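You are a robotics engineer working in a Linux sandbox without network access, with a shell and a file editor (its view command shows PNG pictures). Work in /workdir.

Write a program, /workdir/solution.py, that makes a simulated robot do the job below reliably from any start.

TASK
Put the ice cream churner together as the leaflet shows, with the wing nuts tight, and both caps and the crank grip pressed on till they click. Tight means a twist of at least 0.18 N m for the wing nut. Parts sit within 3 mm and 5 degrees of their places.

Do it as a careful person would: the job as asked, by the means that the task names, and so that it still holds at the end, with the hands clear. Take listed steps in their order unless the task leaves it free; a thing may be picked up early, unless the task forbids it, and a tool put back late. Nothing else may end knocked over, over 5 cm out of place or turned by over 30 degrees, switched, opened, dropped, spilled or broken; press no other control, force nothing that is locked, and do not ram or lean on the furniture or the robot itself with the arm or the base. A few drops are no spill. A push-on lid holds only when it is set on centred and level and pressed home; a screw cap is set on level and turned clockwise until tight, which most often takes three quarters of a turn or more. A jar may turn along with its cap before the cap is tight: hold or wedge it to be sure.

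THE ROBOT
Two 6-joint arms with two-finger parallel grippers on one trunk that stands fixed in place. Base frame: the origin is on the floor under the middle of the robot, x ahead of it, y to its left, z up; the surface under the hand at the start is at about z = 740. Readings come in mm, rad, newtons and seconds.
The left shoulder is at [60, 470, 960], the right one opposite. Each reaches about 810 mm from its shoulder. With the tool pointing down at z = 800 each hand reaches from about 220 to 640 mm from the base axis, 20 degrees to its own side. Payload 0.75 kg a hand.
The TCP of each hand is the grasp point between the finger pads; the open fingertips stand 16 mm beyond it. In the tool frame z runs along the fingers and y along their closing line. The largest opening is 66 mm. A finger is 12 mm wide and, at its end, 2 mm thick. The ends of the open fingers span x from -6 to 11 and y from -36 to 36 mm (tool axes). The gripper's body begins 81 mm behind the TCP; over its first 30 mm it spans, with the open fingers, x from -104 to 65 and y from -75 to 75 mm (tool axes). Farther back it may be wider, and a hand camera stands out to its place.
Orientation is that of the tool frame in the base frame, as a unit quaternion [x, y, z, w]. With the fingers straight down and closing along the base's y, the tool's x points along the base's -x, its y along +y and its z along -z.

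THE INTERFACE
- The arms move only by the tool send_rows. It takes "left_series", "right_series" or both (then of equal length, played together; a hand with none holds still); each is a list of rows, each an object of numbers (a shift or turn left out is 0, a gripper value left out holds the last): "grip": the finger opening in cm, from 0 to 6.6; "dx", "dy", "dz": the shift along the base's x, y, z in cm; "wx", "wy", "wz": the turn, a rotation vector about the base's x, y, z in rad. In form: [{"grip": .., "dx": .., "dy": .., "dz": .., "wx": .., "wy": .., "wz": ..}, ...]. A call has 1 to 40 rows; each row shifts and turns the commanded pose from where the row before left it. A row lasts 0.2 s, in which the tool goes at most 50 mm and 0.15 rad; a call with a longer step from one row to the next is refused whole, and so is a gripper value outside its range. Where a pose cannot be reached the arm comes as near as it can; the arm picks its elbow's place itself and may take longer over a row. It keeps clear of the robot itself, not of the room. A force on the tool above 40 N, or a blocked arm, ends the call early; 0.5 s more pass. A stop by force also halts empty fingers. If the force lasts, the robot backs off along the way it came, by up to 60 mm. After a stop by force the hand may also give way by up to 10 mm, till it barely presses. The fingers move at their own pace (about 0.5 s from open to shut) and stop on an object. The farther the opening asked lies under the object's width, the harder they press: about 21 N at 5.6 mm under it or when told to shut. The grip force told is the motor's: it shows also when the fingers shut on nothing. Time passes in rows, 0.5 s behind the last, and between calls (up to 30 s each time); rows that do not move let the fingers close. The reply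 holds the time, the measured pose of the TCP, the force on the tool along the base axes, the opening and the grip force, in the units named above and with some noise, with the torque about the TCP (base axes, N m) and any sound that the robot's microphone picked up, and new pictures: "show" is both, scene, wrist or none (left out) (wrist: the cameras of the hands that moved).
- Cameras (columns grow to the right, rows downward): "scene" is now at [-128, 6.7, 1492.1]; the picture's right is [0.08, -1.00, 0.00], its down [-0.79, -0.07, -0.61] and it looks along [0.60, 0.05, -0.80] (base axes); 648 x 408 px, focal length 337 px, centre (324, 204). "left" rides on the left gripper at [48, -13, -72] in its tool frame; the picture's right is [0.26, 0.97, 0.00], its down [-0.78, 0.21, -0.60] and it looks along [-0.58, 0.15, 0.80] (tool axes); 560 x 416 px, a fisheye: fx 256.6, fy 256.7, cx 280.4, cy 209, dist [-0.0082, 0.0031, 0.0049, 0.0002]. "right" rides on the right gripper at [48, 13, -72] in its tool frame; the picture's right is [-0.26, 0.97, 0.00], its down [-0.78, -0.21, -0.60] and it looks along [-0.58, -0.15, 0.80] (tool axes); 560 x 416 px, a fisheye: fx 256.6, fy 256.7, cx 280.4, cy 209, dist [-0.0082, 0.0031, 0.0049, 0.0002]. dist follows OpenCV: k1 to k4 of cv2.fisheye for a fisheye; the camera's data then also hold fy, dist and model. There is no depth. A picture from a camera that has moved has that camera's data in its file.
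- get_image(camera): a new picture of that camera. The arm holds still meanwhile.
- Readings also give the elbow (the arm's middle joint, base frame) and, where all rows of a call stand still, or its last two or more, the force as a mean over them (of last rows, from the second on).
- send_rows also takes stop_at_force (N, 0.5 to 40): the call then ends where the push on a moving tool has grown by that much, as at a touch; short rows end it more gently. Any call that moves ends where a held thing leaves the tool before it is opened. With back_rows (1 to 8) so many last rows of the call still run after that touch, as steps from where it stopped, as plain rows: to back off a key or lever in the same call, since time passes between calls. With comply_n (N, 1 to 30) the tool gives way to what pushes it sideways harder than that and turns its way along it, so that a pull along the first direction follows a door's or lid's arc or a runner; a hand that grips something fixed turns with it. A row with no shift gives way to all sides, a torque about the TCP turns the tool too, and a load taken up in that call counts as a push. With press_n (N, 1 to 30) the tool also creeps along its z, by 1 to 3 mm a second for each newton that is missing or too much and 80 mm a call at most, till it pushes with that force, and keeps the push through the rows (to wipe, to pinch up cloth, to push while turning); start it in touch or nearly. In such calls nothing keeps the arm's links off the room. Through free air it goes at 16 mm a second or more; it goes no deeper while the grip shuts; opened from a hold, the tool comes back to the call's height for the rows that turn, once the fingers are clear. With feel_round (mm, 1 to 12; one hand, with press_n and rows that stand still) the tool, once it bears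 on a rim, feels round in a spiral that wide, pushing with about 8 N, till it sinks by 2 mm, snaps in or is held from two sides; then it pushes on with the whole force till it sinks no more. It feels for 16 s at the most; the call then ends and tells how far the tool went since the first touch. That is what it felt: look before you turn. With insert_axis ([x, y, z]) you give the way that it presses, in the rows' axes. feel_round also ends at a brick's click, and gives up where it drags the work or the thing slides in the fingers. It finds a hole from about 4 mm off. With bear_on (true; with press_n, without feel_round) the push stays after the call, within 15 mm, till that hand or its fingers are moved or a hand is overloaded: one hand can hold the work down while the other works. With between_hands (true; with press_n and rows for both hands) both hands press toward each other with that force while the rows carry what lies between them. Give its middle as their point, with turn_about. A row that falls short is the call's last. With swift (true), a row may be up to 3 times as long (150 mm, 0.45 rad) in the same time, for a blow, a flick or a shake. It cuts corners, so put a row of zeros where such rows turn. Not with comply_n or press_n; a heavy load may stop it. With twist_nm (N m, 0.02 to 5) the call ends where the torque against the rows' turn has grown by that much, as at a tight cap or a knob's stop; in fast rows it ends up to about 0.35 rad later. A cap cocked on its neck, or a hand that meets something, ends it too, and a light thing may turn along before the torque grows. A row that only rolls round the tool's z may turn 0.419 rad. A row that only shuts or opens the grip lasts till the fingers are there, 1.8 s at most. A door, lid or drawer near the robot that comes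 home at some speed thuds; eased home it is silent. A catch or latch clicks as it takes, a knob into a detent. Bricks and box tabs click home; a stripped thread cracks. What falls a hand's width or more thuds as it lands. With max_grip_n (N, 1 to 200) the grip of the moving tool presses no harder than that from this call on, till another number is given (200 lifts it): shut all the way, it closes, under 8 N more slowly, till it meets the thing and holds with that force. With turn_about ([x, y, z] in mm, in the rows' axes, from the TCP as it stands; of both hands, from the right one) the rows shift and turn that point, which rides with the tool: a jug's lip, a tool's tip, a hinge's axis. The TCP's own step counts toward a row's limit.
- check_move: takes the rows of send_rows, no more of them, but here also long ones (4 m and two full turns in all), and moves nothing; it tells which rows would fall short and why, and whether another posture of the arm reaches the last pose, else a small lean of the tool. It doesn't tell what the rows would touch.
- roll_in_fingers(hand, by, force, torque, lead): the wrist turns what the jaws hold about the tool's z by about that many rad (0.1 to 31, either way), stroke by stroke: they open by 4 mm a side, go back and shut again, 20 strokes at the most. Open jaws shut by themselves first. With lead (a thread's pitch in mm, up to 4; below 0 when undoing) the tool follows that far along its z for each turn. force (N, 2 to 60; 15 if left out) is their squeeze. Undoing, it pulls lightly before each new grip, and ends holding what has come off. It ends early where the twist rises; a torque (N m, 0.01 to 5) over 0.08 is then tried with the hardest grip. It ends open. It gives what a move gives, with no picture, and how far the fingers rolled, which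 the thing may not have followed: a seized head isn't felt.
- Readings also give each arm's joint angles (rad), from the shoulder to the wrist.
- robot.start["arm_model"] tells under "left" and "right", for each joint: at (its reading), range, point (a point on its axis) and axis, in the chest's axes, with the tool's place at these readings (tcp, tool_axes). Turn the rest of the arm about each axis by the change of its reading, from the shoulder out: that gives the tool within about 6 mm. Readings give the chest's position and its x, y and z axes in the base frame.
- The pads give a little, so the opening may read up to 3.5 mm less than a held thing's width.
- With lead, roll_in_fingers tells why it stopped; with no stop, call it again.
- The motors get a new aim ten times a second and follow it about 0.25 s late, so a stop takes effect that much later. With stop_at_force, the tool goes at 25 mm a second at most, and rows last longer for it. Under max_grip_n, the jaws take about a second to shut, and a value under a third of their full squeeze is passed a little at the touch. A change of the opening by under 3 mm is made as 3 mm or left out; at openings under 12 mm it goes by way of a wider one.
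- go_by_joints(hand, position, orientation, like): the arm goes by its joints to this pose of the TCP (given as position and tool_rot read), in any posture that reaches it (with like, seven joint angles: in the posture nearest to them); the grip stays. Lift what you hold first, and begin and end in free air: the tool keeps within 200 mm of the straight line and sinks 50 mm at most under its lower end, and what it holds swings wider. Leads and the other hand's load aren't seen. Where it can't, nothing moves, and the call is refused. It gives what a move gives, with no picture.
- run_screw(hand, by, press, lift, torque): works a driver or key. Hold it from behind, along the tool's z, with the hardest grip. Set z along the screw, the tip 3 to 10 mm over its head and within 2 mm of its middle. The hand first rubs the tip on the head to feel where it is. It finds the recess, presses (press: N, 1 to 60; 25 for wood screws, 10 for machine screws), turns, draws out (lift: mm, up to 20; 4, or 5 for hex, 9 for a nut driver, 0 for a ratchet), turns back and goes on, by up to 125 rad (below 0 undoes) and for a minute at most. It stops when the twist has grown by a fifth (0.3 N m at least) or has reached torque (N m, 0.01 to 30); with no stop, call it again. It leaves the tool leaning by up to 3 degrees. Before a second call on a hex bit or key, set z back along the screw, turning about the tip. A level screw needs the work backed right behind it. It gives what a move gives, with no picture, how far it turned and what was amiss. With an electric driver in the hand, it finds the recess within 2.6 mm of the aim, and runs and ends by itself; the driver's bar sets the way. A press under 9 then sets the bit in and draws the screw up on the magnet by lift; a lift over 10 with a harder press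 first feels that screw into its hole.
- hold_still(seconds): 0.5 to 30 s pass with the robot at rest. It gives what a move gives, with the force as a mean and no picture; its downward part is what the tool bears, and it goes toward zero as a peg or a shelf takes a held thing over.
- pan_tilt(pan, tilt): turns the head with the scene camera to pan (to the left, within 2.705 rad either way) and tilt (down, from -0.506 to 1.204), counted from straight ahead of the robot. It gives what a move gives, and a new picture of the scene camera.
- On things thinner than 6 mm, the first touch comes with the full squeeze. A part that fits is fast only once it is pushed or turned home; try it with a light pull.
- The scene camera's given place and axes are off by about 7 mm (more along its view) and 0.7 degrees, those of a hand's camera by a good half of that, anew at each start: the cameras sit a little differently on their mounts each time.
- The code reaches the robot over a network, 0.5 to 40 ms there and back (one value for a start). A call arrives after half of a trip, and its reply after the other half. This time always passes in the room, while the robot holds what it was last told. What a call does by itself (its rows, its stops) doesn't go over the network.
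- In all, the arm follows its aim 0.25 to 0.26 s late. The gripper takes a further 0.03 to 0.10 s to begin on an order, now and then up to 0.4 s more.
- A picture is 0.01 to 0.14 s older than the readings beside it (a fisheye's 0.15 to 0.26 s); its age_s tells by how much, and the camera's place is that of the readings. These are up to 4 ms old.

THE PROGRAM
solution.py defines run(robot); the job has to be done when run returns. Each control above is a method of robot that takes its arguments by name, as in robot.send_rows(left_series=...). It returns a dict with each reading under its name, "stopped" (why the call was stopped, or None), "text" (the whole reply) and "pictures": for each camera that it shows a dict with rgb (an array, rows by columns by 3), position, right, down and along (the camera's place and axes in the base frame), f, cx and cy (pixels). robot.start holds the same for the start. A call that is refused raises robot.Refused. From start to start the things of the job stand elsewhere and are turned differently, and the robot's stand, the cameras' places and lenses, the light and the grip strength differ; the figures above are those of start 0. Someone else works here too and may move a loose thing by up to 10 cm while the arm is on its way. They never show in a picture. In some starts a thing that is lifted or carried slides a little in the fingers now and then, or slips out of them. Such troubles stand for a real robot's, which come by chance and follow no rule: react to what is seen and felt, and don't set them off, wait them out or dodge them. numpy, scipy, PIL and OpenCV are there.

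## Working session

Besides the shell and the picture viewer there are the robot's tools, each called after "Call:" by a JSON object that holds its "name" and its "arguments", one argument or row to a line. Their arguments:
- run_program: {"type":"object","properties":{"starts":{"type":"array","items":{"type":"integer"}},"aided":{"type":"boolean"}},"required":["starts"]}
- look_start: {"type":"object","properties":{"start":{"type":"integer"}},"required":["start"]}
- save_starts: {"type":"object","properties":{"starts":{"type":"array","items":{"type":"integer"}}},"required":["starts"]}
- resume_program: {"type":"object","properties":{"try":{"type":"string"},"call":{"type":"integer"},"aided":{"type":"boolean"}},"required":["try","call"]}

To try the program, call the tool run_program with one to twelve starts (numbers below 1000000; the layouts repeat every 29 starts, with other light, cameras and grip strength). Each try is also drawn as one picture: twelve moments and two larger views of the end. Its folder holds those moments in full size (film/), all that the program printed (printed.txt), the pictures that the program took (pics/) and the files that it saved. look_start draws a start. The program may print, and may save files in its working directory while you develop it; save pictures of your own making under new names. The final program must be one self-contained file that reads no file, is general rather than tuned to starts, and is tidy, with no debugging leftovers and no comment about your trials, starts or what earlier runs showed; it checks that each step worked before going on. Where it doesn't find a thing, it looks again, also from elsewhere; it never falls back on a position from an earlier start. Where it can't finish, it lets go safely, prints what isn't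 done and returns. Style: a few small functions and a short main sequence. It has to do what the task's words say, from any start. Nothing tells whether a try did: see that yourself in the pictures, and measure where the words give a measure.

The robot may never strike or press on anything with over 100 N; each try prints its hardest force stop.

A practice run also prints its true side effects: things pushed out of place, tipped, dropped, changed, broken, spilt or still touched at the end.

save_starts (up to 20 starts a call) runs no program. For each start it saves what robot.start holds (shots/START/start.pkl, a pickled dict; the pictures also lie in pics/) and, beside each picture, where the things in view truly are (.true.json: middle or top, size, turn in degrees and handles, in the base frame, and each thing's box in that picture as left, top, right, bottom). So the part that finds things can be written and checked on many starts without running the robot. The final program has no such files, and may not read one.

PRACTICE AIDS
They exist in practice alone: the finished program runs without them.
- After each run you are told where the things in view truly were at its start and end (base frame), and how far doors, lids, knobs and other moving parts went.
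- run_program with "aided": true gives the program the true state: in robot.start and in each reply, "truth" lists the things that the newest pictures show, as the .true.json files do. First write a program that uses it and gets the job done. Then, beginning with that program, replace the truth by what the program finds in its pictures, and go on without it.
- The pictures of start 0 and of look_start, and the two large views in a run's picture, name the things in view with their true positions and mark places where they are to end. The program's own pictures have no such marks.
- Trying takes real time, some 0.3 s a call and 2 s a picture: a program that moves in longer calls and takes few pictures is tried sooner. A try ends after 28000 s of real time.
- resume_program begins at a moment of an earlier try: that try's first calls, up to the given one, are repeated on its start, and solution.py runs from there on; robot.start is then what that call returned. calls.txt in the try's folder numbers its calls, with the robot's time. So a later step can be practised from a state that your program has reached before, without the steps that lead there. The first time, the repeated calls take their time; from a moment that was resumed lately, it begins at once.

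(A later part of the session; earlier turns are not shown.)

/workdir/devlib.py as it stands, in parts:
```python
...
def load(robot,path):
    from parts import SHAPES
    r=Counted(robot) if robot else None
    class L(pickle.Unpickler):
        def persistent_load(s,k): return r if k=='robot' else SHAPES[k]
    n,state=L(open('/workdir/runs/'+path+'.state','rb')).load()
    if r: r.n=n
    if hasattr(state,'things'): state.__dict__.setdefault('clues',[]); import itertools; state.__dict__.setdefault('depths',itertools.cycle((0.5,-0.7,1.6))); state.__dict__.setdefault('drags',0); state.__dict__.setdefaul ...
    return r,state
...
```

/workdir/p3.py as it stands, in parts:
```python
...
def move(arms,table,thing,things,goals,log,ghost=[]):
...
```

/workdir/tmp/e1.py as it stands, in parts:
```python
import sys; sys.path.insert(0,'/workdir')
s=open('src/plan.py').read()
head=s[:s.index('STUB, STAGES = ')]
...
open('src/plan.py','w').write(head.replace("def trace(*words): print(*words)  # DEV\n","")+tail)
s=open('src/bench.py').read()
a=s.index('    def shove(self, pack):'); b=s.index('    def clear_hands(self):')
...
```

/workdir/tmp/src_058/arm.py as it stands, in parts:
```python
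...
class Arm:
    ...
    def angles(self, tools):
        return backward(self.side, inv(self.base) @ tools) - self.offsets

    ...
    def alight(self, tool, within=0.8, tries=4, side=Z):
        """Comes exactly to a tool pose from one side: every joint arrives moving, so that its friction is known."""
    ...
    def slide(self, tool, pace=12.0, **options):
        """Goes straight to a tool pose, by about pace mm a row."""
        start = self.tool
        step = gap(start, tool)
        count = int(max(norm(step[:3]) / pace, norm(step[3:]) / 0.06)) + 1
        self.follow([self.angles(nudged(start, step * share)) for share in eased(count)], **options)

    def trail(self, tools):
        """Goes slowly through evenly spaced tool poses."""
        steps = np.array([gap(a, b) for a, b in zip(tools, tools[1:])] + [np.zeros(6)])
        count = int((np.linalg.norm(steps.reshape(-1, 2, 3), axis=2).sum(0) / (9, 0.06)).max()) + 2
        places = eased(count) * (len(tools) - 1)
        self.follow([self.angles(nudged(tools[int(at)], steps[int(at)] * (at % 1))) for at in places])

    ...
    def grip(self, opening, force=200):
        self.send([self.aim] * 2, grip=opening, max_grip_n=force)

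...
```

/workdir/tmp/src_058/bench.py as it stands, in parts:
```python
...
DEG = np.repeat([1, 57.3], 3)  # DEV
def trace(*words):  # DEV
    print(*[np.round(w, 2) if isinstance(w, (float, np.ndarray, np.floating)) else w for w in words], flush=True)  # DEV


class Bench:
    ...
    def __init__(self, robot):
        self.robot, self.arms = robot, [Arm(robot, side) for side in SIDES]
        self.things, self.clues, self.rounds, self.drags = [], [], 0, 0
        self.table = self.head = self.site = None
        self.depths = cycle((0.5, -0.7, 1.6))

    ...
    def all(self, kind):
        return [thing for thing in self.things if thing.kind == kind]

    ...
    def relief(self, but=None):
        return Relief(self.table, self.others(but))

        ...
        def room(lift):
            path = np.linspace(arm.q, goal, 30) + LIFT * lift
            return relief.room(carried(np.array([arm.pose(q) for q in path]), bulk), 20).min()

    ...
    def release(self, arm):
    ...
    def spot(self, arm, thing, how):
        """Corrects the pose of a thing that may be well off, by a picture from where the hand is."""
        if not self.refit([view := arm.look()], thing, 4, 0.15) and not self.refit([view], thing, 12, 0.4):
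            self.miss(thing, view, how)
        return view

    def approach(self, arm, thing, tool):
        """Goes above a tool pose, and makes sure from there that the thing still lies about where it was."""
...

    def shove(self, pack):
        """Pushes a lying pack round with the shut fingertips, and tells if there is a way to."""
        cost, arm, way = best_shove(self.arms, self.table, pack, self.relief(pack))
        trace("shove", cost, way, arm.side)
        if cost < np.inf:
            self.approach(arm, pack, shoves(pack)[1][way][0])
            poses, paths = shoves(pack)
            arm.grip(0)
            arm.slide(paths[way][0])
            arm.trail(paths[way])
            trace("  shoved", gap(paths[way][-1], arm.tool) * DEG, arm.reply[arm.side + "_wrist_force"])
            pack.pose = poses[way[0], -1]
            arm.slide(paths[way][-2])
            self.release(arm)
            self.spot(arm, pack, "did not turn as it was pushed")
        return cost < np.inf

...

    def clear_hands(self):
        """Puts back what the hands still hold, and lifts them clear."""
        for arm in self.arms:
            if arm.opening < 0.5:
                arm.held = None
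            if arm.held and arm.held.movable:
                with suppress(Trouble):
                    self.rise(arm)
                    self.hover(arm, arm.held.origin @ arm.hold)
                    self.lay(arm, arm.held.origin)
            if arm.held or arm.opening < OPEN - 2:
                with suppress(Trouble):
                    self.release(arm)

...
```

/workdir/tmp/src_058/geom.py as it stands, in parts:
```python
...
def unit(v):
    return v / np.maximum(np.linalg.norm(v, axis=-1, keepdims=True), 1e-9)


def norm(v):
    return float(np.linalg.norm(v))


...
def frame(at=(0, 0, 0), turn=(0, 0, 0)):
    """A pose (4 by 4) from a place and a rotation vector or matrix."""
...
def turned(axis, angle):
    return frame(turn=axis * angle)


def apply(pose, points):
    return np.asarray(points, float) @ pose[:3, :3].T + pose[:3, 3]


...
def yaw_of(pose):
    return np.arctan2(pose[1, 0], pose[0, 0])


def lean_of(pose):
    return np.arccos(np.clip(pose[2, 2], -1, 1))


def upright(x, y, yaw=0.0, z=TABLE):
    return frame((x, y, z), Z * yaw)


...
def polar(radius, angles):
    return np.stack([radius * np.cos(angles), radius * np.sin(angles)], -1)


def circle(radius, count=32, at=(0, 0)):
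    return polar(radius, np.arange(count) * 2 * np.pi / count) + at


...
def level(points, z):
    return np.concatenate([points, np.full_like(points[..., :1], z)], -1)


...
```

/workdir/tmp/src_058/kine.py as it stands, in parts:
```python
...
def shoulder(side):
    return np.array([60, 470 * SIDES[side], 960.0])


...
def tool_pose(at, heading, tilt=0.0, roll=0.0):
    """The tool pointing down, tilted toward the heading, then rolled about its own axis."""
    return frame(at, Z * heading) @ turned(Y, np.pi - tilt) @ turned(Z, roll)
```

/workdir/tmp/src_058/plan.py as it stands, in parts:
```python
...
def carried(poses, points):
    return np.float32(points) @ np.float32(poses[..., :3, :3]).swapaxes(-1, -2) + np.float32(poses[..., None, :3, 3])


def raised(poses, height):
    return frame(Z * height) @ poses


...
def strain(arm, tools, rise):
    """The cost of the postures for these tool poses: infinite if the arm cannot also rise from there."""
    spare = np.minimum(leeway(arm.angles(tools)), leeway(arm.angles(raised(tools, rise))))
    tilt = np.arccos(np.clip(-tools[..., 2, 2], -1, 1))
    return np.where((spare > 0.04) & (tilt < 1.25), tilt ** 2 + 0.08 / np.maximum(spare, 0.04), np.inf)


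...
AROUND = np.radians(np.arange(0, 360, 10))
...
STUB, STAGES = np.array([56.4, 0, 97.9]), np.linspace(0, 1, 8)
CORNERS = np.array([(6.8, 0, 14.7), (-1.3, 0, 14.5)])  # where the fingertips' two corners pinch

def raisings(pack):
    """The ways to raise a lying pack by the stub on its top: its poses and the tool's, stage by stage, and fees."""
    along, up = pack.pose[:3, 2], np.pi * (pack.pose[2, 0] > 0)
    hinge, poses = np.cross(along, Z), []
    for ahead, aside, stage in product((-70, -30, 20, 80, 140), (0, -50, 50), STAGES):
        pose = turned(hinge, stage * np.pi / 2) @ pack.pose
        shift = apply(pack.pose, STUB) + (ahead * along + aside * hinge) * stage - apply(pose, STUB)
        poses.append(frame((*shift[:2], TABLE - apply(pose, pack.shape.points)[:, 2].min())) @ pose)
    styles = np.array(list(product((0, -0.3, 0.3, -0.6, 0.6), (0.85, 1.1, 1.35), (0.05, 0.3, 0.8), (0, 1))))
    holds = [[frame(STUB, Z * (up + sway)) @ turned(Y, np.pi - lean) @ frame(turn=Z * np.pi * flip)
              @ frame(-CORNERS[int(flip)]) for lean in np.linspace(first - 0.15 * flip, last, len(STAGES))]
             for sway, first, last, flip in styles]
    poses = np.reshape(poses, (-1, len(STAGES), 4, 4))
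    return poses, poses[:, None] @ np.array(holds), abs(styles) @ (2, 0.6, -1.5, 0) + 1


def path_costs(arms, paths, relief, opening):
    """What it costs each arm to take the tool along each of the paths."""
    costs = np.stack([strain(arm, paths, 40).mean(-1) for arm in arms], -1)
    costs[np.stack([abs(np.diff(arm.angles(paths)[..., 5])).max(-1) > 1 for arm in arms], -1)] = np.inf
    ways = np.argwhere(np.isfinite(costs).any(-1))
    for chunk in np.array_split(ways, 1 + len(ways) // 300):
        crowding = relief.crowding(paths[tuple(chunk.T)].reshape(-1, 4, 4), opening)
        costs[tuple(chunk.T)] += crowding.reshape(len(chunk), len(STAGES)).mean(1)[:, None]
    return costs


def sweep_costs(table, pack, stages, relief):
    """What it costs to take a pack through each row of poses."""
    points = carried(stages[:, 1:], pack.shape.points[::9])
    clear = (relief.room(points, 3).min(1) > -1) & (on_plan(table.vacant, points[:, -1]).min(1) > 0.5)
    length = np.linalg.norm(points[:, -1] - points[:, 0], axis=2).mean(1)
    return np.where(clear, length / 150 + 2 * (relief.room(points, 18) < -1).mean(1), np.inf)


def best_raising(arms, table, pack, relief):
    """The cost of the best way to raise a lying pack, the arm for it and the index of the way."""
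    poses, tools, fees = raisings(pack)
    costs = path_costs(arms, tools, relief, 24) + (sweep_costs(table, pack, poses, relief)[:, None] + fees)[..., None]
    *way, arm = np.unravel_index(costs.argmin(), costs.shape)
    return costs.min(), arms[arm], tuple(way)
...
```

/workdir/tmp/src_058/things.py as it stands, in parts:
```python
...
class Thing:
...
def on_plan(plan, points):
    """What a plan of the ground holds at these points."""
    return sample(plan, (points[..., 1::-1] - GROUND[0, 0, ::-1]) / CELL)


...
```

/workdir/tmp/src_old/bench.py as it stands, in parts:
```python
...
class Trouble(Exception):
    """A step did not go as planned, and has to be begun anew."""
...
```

```bash
cd /workdir && export OMP_NUM_THREADS=1 OPENBLAS_NUM_THREADS=1; cat ed.py; python3 - <<'E'
import re
p='src/plan.py'; s=open(p).read()
i=s.index('def raisings(pack):')
s=s[:i]+'''def raisings(pack):
    """The ways to raise a lying pack by the stub on its top: its poses and the tool's, stage by stage, and fees."""
    along, up = pack.pose[:3, 2], np.pi * (pack.pose[2, 0] > 0)
    hinge, poses = np.cross(along, Z), []
    for ahead, aside, stage in product((-70, 0, 70), (0, -45, 45), STAGES):
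        pose = turned(hinge, stage * np.pi / 2) @ pack.pose
        shift = apply(pack.pose, STUB) + (ahead * along + aside * hinge) * stage - apply(pose, STUB)
        poses.append(frame((*shift[:2], TABLE - apply(pose, pack.shape.points)[:, 2].min())) @ pose)
    styles = np.array(list(product((0, -0.35, 0.35), (0, 0.3, 0.7), (0, 1))))
    holds = [[frame(STUB, Z * (up + sway)) @ turned(Y, np.pi - 1.1 + pivot * stage) @ turned(Z, np.pi * flip)
              @ frame(-CORNERS[int(flip)]) for stage in STAGES] for sway, pivot, flip in styles]
    poses = np.reshape(poses, (-1, len(STAGES), 4, 4))
    return poses, poses[:, None] @ np.array(holds), styles ** 2 @ (4, 4, 0)


def draggings(pack):
    """The ways to drag a lying pack by two fingertips pressed on it: its poses and the tool's, stage by stage."""
    middle = np.r_[pack.middle[:2], TABLE + 26]
    tools = np.array([tool_pose(middle - level(polar(25 * (tilt > 0.8), heading), 0), heading, tilt, np.pi * flip)
                      @ frame(-CORNERS[flip]) for heading in AROUND[::3] for tilt in (0, 0.35, 0.7, 1) for flip in (0, 1)])
    shifts = level(np.r_[[(0, 0)], circle(45, 8), circle(100, 8)], 0)
    moves = np.array([[frame(middle + shift * stage, Z * turn * stage) @ frame(-middle) for stage in STAGES]
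                      for shift in shifts for turn in (0, 0.5, -0.5, 1, -1)])[1:]
    return moves @ pack.pose, moves[:, None] @ tools[:, None]


def path_costs(arms, table, pack, poses, paths, relief, opening):
    """What it costs each arm to take a pack through each row of poses, with the tool on each of its paths."""
    points = carried(poses, pack.shape.points[::9])
    touching, near = ((relief.room(points[..., None, :], margin) < -5).mean(-1) for margin in (3, 18))
    clear = (np.diff(touching) <= 0).all(1) & (on_plan(table.vacant, points[:, -1]).min(1) > 0.5)
    sweeps = np.linalg.norm(points[:, -1] - points[:, 0], axis=2).mean(1) / 250 + (near > 0).mean(1)
    costs = np.stack([strain(arm, paths, 40).mean(-1) + np.where(clear, sweeps, np.inf)[:, None] for arm in arms], -1)
    costs[np.stack([abs(np.diff(arm.angles(paths)[..., 5])).max(-1) > 1 for arm in arms], -1)] = np.inf
    ways = np.argwhere(np.isfinite(costs).any(-1))
    for chunk in np.array_split(ways, 1 + len(ways) // 300):
        crowding = relief.crowding(paths[tuple(chunk.T)].reshape(-1, 4, 4), opening)
        costs[tuple(chunk.T)] += crowding.reshape(len(chunk), len(STAGES)).mean(1)[:, None]
    return costs


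def cheapest(arms, costs):
    """The least of the costs, the arm for it and the index of the way."""
    *way, arm = np.unravel_index(costs.argmin(), costs.shape)
    return costs.min(), arms[arm], tuple(way)


def best_raising(arms, table, pack, relief):
    poses, paths, fees = raisings(pack)
    return cheapest(arms, path_costs(arms, table, pack, poses, paths, relief, 24) + fees[:, None])


def best_dragging(arms, table, pack, relief):
    """The best drag toward where a lying pack is easily raised; its cost counts the raising in."""
    def onward(pose):
        reach = min((apply(pose, STUB)[:2] - shoulder(arm.side)[:2] for arm in arms), key=norm)
        hope = 7 + abs(norm(reach) - 400) / 40 - unit(reach) @ pose[:2, 2]
        return min(best_raising(arms, table, Thing("pack", pose), relief)[0], hope)

    poses, paths = draggings(pack)
    costs = path_costs(arms, table, pack, poses, paths, relief, 56)
    for row in np.flatnonzero(np.isfinite(costs).any((1, 2))):
        costs[row] += onward(poses[row, -1])
    return cheapest(arms, costs)
'''
open(p,'w').write(s)
p='src/bench.py'; s=open(p).read()
i=s.index('    def shove(self, pack):'); j=s.index('    def clear_hands(self):')
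s=s[:i]+'''    def drag_pack(self, arm, pack, way):
        """Drags a lying pack over the table by two fingertips pressed on it."""
        self.approach(arm, pack, draggings(pack)[1][way][0])
        poses, paths = draggings(pack)
        arm.grip(56)
        arm.slide(raised(paths[way][0], 12))
        arm.slide(raised(paths[way][0], -14), pace=6)
        arm.trail(raised(paths[way], -14))
        trace("  dragged", self.robot.n, gap(paths[way][-1], arm.tool) * DEG, arm.reply[arm.side + "_wrist_force"])
        pack.pose = poses[way[0], -2]
        self.release(arm)
        self.spot(arm, pack, "did not follow the fingertips")

    def raise_pack(self, arm, pack, way):
        """Stands a lying pack up by the stub on its top."""
        self.approach(arm, pack, raisings(pack)[1][way][0])
        poses, paths, _ = raisings(pack)
        along = pack.pose[:3, 2]
        pinch = raised(paths[way][0], -next(self.depths))
        arm.grip(22)
        arm.slide(frame(8 * along + 20 * Z) @ pinch)
        arm.slide(frame(8 * along) @ pinch, pace=6)
        arm.alight(frame(4 * along) @ pinch, 0.7, 4, along)
        arm.alight(frame(-3 * along) @ pinch, 0.7, 1, along)
        miss = gap(pinch, arm.tool)  # DEV
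        arm.grip(0)
        trace("  stub", self.robot.n, arm.opening, miss[:3] @ pack.pose[:3, :3], arm.reply[arm.side + "_grip_force"])
        if not 6 < arm.opening < 13:
            raise Trouble("the fingers missed the pack's stub")
        arm.trail([*paths[way][:-1], raised(paths[way][-1], 4)])
        trace("  raised", self.robot.n, arm.opening, gap(paths[way][-1], arm.tool) * DEG)
        for force in (18, 13):  # in an eased grip it swings down till it hangs plumb
            arm.grip(0, force)
        arm.slide(raised(paths[way][-1], -2))
        pack.pose = upright(*poses[way[0], -1, :2, 3], yaw_of(poses[way[0], -1]))
        self.release(arm)
        self.spot(arm, pack, "did not stand up")

    def stand_up(self, pack):
        """Makes one move toward standing a lying pack up, and tells if there is one."""
        scene = self.arms, self.table, pack, self.relief(pack)
        move, (cost, arm, way) = self.raise_pack, best_raising(*scene)
        trace("raising", cost, way, arm.side)
        if cost > 2 and (dragging := best_dragging(*scene))[0] < cost - 0.3:
            move, (cost, arm, way) = self.drag_pack, dragging
            trace("dragging", cost, way, arm.side)
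        if cost < np.inf:
            move(arm, pack, way)
        return cost < np.inf

'''+s[j:]
s=s.replace('cycle((0.5, -0.7, 1.6))','cycle((1.2, 2.2, 0.4))')
open(p,'w').write(s)
p='devlib.py'; s=open(p).read()
s=s.replace("state.__dict__.setdefault('depths',itertools.cycle((0.5,-0.7,1.6)))","state.depths=itertools.cycle((1.2,2.2,0.4))")
open(p,'w').write(s)
E
cat > x4.py <<'E'
from devlib import *
from job import *
import time
for name in sys.argv[1:]:
    _,b=load(None,name)
    for pack in [t for t in b.all('pack') if lean_of(t.pose)>.7]:
        t0=time.time(); out=[]; m=pack.middle
        for step in range(6):
            sc=b.arms,b.table,pack,b.relief(pack); c,a,w=best_raising(*sc)
            if c>2 and (d:=best_dragging(*sc))[0]<c-.3:
                P,T=draggings(pack); out.append('drag %s %.1f (direct %.1f) %s tilt %.0f'%(d[1].side[0],d[0],c,np.round(gap(pack.pose,P[d[2][0],-1])[5],1),np.degrees(np.arccos(-T[d[2]][0,2,2])))); pack.pose=P[d[2][0],-2]
            else: out.append('RAISE %s %.1f style %s'%(a.side[0],c,list(product((0,-.35,.35),(0,.3,.7),(0,1)))[w[1]])); break
        print(name,np.round(m),out,'%.0fs'%(time.time()-t0),flush=True)
E
python3 x4.py 040_start35/m594 042_start42/m275 043_start10/m105 043_start5/m106 049_start10/m282 052_start47/m275 052_start51/m258 059_start52/m383 059_start55/m249 059_start58/m341 059_start58/m441
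```

```text
def edit(name,*pairs):
    s=open(f'/workdir/src/{name}.py').read()
    for a,b in pairs:
        if isinstance(a,tuple):
            i=s.index(a[0]); j=s.index(a[1],i) if a[1] else len(s); s=s[:i]+b+s[j:]
        else:
            assert s.count(a)==1,(name,a,s.count(a)); s=s.replace(a,b)
    open(f'/workdir/src/{name}.py','w').write(s)
040_start35/m594 [525. 345. 756.] ['RAISE l 0.8 style (0, 0, 1)'] 0s
042_start42/m275 [517. 482. 756.] ['drag l 1.7 (direct inf) -1.0 tilt 0', 'RAISE l 0.8 style (0, 0, 0)'] 1s
043_start10/m105 [574. 149. 756.] ['RAISE l inf style (0, 0, 0)'] 0s
043_start10/m105 [699. 263. 756.] ['drag l 3.0 (direct inf) -1.0 tilt 40', 'RAISE l 1.7 style (0.35, 0, 1)'] 1s
043_start10/m105 [319. 392. 756.] ['drag l 1.1 (direct inf) -1.0 tilt 0', 'RAISE l 0.8 style (0, 0, 1)'] 2s
043_start5/m106 [443. 306. 756.] ['drag l 1.9 (direct inf) 1.0 tilt 0', 'drag l 1.6 (direct inf) 1.0 tilt 0', 'drag l 1.2 (direct inf) 0.5 tilt 0', 'drag l 1.3 (direct inf) 0.0 tilt 0', 'RAISE l 1.0 style (0, 0, 0)'] 9s
043_start5/m106 [571. 516. 756.] ['drag l 1.2 (direct inf) 1.0 tilt 0', 'RAISE l 1.0 style (0, 0, 0)'] 2s
043_start5/m106 [300. 600. 756.] ['drag l 1.2 (direct inf) -0.5 tilt 0', 'RAISE l 0.9 style (0, 0, 1)'] 2s
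049_start10/m282 [743. 260. 755.] ['drag l 2.9 (direct inf) -0.5 tilt 40', 'RAISE l 1.6 style (0.35, 0, 0)'] 1s
049_start10/m282 [320. 391. 756.] ['drag l 1.1 (direct inf) -1.0 tilt 0', 'RAISE l 0.8 style (0, 0, 1)'] 2s
049_start10/m282 [574. 131. 756.] ['RAISE l inf style (0, 0, 0)'] 0s
052_start47/m275 [369. 375. 755.] ['RAISE l 0.8 style (0, 0, 1)'] 0s
052_start51/m258 [440. 278. 755.] ['drag l 1.0 (direct inf) 1.0 tilt 0', 'RAISE l 0.8 style (0, 0, 0)'] 2s
059_start52/m383 [419. 228. 756.] ['drag l 1.0 (direct inf) -1.0 tilt 0', 'RAISE l 0.9 style (0, 0, 0)'] 2s
059_start55/m249 [340.  89. 756.] ['drag l 2.2 (direct inf) 0.5 tilt 0', 'drag l 1.1 (direct inf) -1.0 tilt 0', 'drag l 1.0 (direct inf) -0.5 tilt 0', 'RAISE l 0.8 style (0, 0, 1)'] 5s
059_start58/m341 [548. 133. 756.] ['drag l 1.6 (direct inf) 0.5 tilt 20', 'drag l 1.4 (direct inf) -0.0 tilt 0', 'RAISE l 1.0 style (0, 0, 0)'] 3s
059_start58/m441 [517. 131. 755.] ['drag l 1.5 (direct inf) 0.5 tilt 0', 'RAISE l 0.8 style (0, 0, 1)'] 2s
```

```bash
cd /workdir; ls; wc -l src/*.py; cat solution.py | head -20; cat tmp/dev_stub.py; cat devlib.py
```

```text
__pycache__
build.py
c1.py
c10.py
c11.py
c12.py
c13.py
c14.py
c15.py
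c16.py
c17.py
c18.py
c19.py
c2.py
c20.py
c3.py
c4.py
c5.py
c6.py
c7.py
c8.py
c9.py
calib.py
crop.py
d1.py
d2.py
dev.py
dev2.py
devlib.py
drift.py
ed.py
g1.py
g2.py
k1.py
k2.py
kin.py
l1.py
layouts.py
mdl.py
mont.py
o1.py
o2.py
o3.py
o4.py
p1.py
p2.py
p3.py
pics
plt.py
q.py
r1.py
r2.py
runs
s.py
sc.py
sc2.py
shots
slips.py
solution.py
src
start0
surv.py
t1.py
t2.py
t3.py
t4.py
t5.py
t6.py
t7.py
t8.py
t9.py
tab.py
tilt.py
tmp
tru.py
undist.py
v.py
x1.py
x2.py
x3.py
x4.py
   181 src/arm.py
   349 src/bench.py
   120 src/fit.py
    91 src/geom.py
    34 src/hand.py
   360 src/job.py
    57 src/kine.py
    61 src/parts.py
   332 src/plan.py
   158 src/shapes.py
   215 src/things.py
   113 src/tune.py
   109 src/view.py
  2180 total
import sys; sys.path.insert(0,'/workdir')
from x2 import *
def run(robot):
    r,bench=load(robot,'052_start47/m275'); log_views(bench)
    pack=[t for t in bench.all('pack') if lean_of(t.pose)>.7][0]; pack.pose=pack.pose@ALIKE['pack'][1]
    for a in [(1.35,1,15),(1.35,1,200),(1.1,0,15),(1.1,0,200),(1.35,3,15),(1.35,-1,15),(1.1,2,15),(.85,0,15),(1.35,3,200),(1.1,-2,15)]:
        try: stub(bench,pack,*a)
        except Trouble as e: print('TROUBLE',e,r.n); break
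import sys; sys.path.insert(0,'/workdir')
from devlib import *
def run(robot): dev_run(robot,troubles=12)
"""dev: counting robot, state save/load"""
import sys,os; os.environ['OMP_NUM_THREADS']='1'; os.environ['OPENBLAS_NUM_THREADS']='1'
sys.path.insert(0,'/workdir/src')
import pickle, numpy as np
np.set_printoptions(precision=2,suppress=True,linewidth=170)
DEG=np.array([1,1,1,57.3,57.3,57.3])
class Counted:
    def __init__(s,robot,n=0): s.__dict__.update(r=robot,n=n,start=robot.start,Refused=robot.Refused)
    def __getattr__(s,k):
        f=getattr(s.r,k)
        def call(**kw):
            s.n+=1
            if s.n>getattr(Counted,'LIMIT',1e9): raise SystemExit('call limit')
            return f(**kw)
        return call
class Saver(pickle.Pickler):
    def persistent_id(s,o):
        from shapes import Shape
        from parts import SHAPES
        if isinstance(o,Counted): return 'robot'
        if isinstance(o,Shape):
            for k,v in SHAPES.items():
                if v is o: return k
def save(robot,name,state):
    with open(f'{name}.state','wb') as f: Saver(f).dump((robot.n,state))
    print('saved',name,'call',robot.n)
def load(robot,path):
    from parts import SHAPES
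    r=Counted(robot) if robot else None
    class L(pickle.Unpickler):
        def persistent_load(s,k): return r if k=='robot' else SHAPES[k]
    n,state=L(open('/workdir/runs/'+path+'.state','rb')).load()
    if r: r.n=n
    if hasattr(state,'things'): state.__dict__.setdefault('clues',[]); import itertools; state.depths=itertools.cycle((1.2,2.2,0.4)); state.__dict__.setdefault('drags',0); state.__dict__.setdefault('site',state.all('tub')[0].pose); [a.__dict__.setdefault('pressed',None) for a in state.arms]
    return r,state
def truth(robot,*names):
    r=robot.get_image(camera='scene')
    for t in r['truth']['things'] if isinstance(r['truth'],dict) else r['truth']:
        if any(n in t['name'] for n in names): print('TRUE',{k:t[k] for k in t if k not in('box','size')})
def log_views(bench):
    """every wrist view goes to views.pkl with the calibrated poses"""
    from arm import Arm
    plain=Arm.look
    def look(arm):
        v=plain(arm)
        with open('views.pkl','ab') as f:
            pickle.dump(dict(n=arm.robot.n,side=arm.side,picture=v.picture,pose=v.pose,tool=v.tool,mount=arm.mount,opening=arm.opening,q=arm.q,
                 held=arm.held and arm.held.kind,hold=arm.hold,things=[(t.kind,t.pose) for t in bench.things],truth=arm.reply.get('truth')),f)
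        return v
    Arm.look=look
    send=Arm.send
    def logged(arm,aims,*a,**k):
        q0=arm.q
        held=arm.held and arm.held.kind
        try: send(arm,aims,*a,**k)
        finally:
            r=arm.reply
            if 'heard:' in r['text']: print('  HEARD',arm.robot.n,r['text'].partition('heard:')[2])
            with open('sends.pkl','ab') as f:
                pickle.dump(dict(n=arm.robot.n,side=arm.side,aims=aims,q0=q0,q=arm.q,t=r['t'],w=np.r_[r[arm.side+'_wrist_force'],r[arm.side+'_moment']],held=held,stopped=arm.stopped,trim=arm.trim.copy(),text=r['text']),f)
    Arm.send=logged
def records(path):
    out=[]
    with open(f'/workdir/runs/{path}.pkl','rb') as f:
        while True:
            try: out.append(pickle.load(f))
            except EOFError: return out
def views(run):
    from view import View
    from hand import mask_fingers
    out={}
    with open(f'/workdir/runs/{run}/views.pkl','rb') as f:
        while True:
            try: d=pickle.load(f)
            except EOFError: return out
            v=View(d['picture'],d['pose']); mask_fingers(v,d['mount'],d['opening']); v.__dict__.update({k:d[k] for k in d if k not in('picture','pose')}); out[d['n']]=v
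def world(s):
    """calibrated survey of run 015: arms, table, things, views"""
    from c8 import offline
    from parts import SHAPES
    class L(pickle.Unpickler):
        def persistent_load(s,k): return SHAPES[k]
    arms,table,things,poses=L(open(f'/workdir/tmp/w{s}.pkl','rb')).load()
    _,V=offline(s)
    for v,p in zip(V,poses): v.pose=p
    return arms,table,things,V
def hooks(r,troubles):
    import job,time
    count=[0]; t0=time.time(); last=[-1]
    def keep(bench):
        if r.n!=last[0]:
            last[0]=r.n
            with open(f'm{r.n}.state','wb') as f: Saver(f).dump((r.n,bench))
            import resource; print('STATE',r.n,'real %.0f s cpu %.0f s rss %d'%(time.time()-t0,time.process_time(),resource.getrusage(0).ru_maxrss/1000),flush=True)
    def say(*a,**k):
        print(*a,'@',r.n,flush=True)
        if a and str(a[0]).startswith('Trying') and 'otherwise' not in a[0]:
            count[0]+=1
            if count[0]>troubles: raise SystemExit
    job.keep=keep; job.print=say
def dev_run(robot,troubles=10):
    """full job with logging; gives up after so many troubles"""
    import job
    r=Counted(robot); hooks(r,troubles)
    def watch(bench):
        log_views(bench)
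        print('things',[(t.kind,float(round(t.score,2))) for t in bench.things])
    job.watch=watch
    try: job.run(r)
    except SystemExit: print('GAVE UP (dev limit)')
def dev_resume(robot,path,troubles=5,upto=None,lost=False):
    """the rest of the job from a saved state"""
    import job
    r,bench=load(robot,path); log_views(bench); hooks(r,troubles)
    steps=list(job.SEATS)
    try:
        if lost: bench.take_stock()
        for k in steps:
            if not job.persist(bench,k): print('FAILED',k); break
            if k==upto: break
        for arm in bench.arms: bench.travel(arm,arm.home())
    except SystemExit: print('GAVE UP (dev limit)')
def load_at(robot,path,call):
    """a saved state, with the arms as they were after a later call of that run"""
    r,bench=load(robot,path); r.n=call
    for arm in bench.arms:
        R=[d for d in records(path.split('/')[0]+'/sends') if d['side']==arm.side and d['n']<=call]
        arm.note(robot.start)
        if R: arm.aim,arm.trim=R[-1]['aims'][-1],R[-1]['trim']
    return r,bench
def true_packs(reply):
    T=reply['truth']['things'] if isinstance(reply['truth'],dict) else reply['truth']
    return [t for t in T if 'pack' in t['name']]
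```

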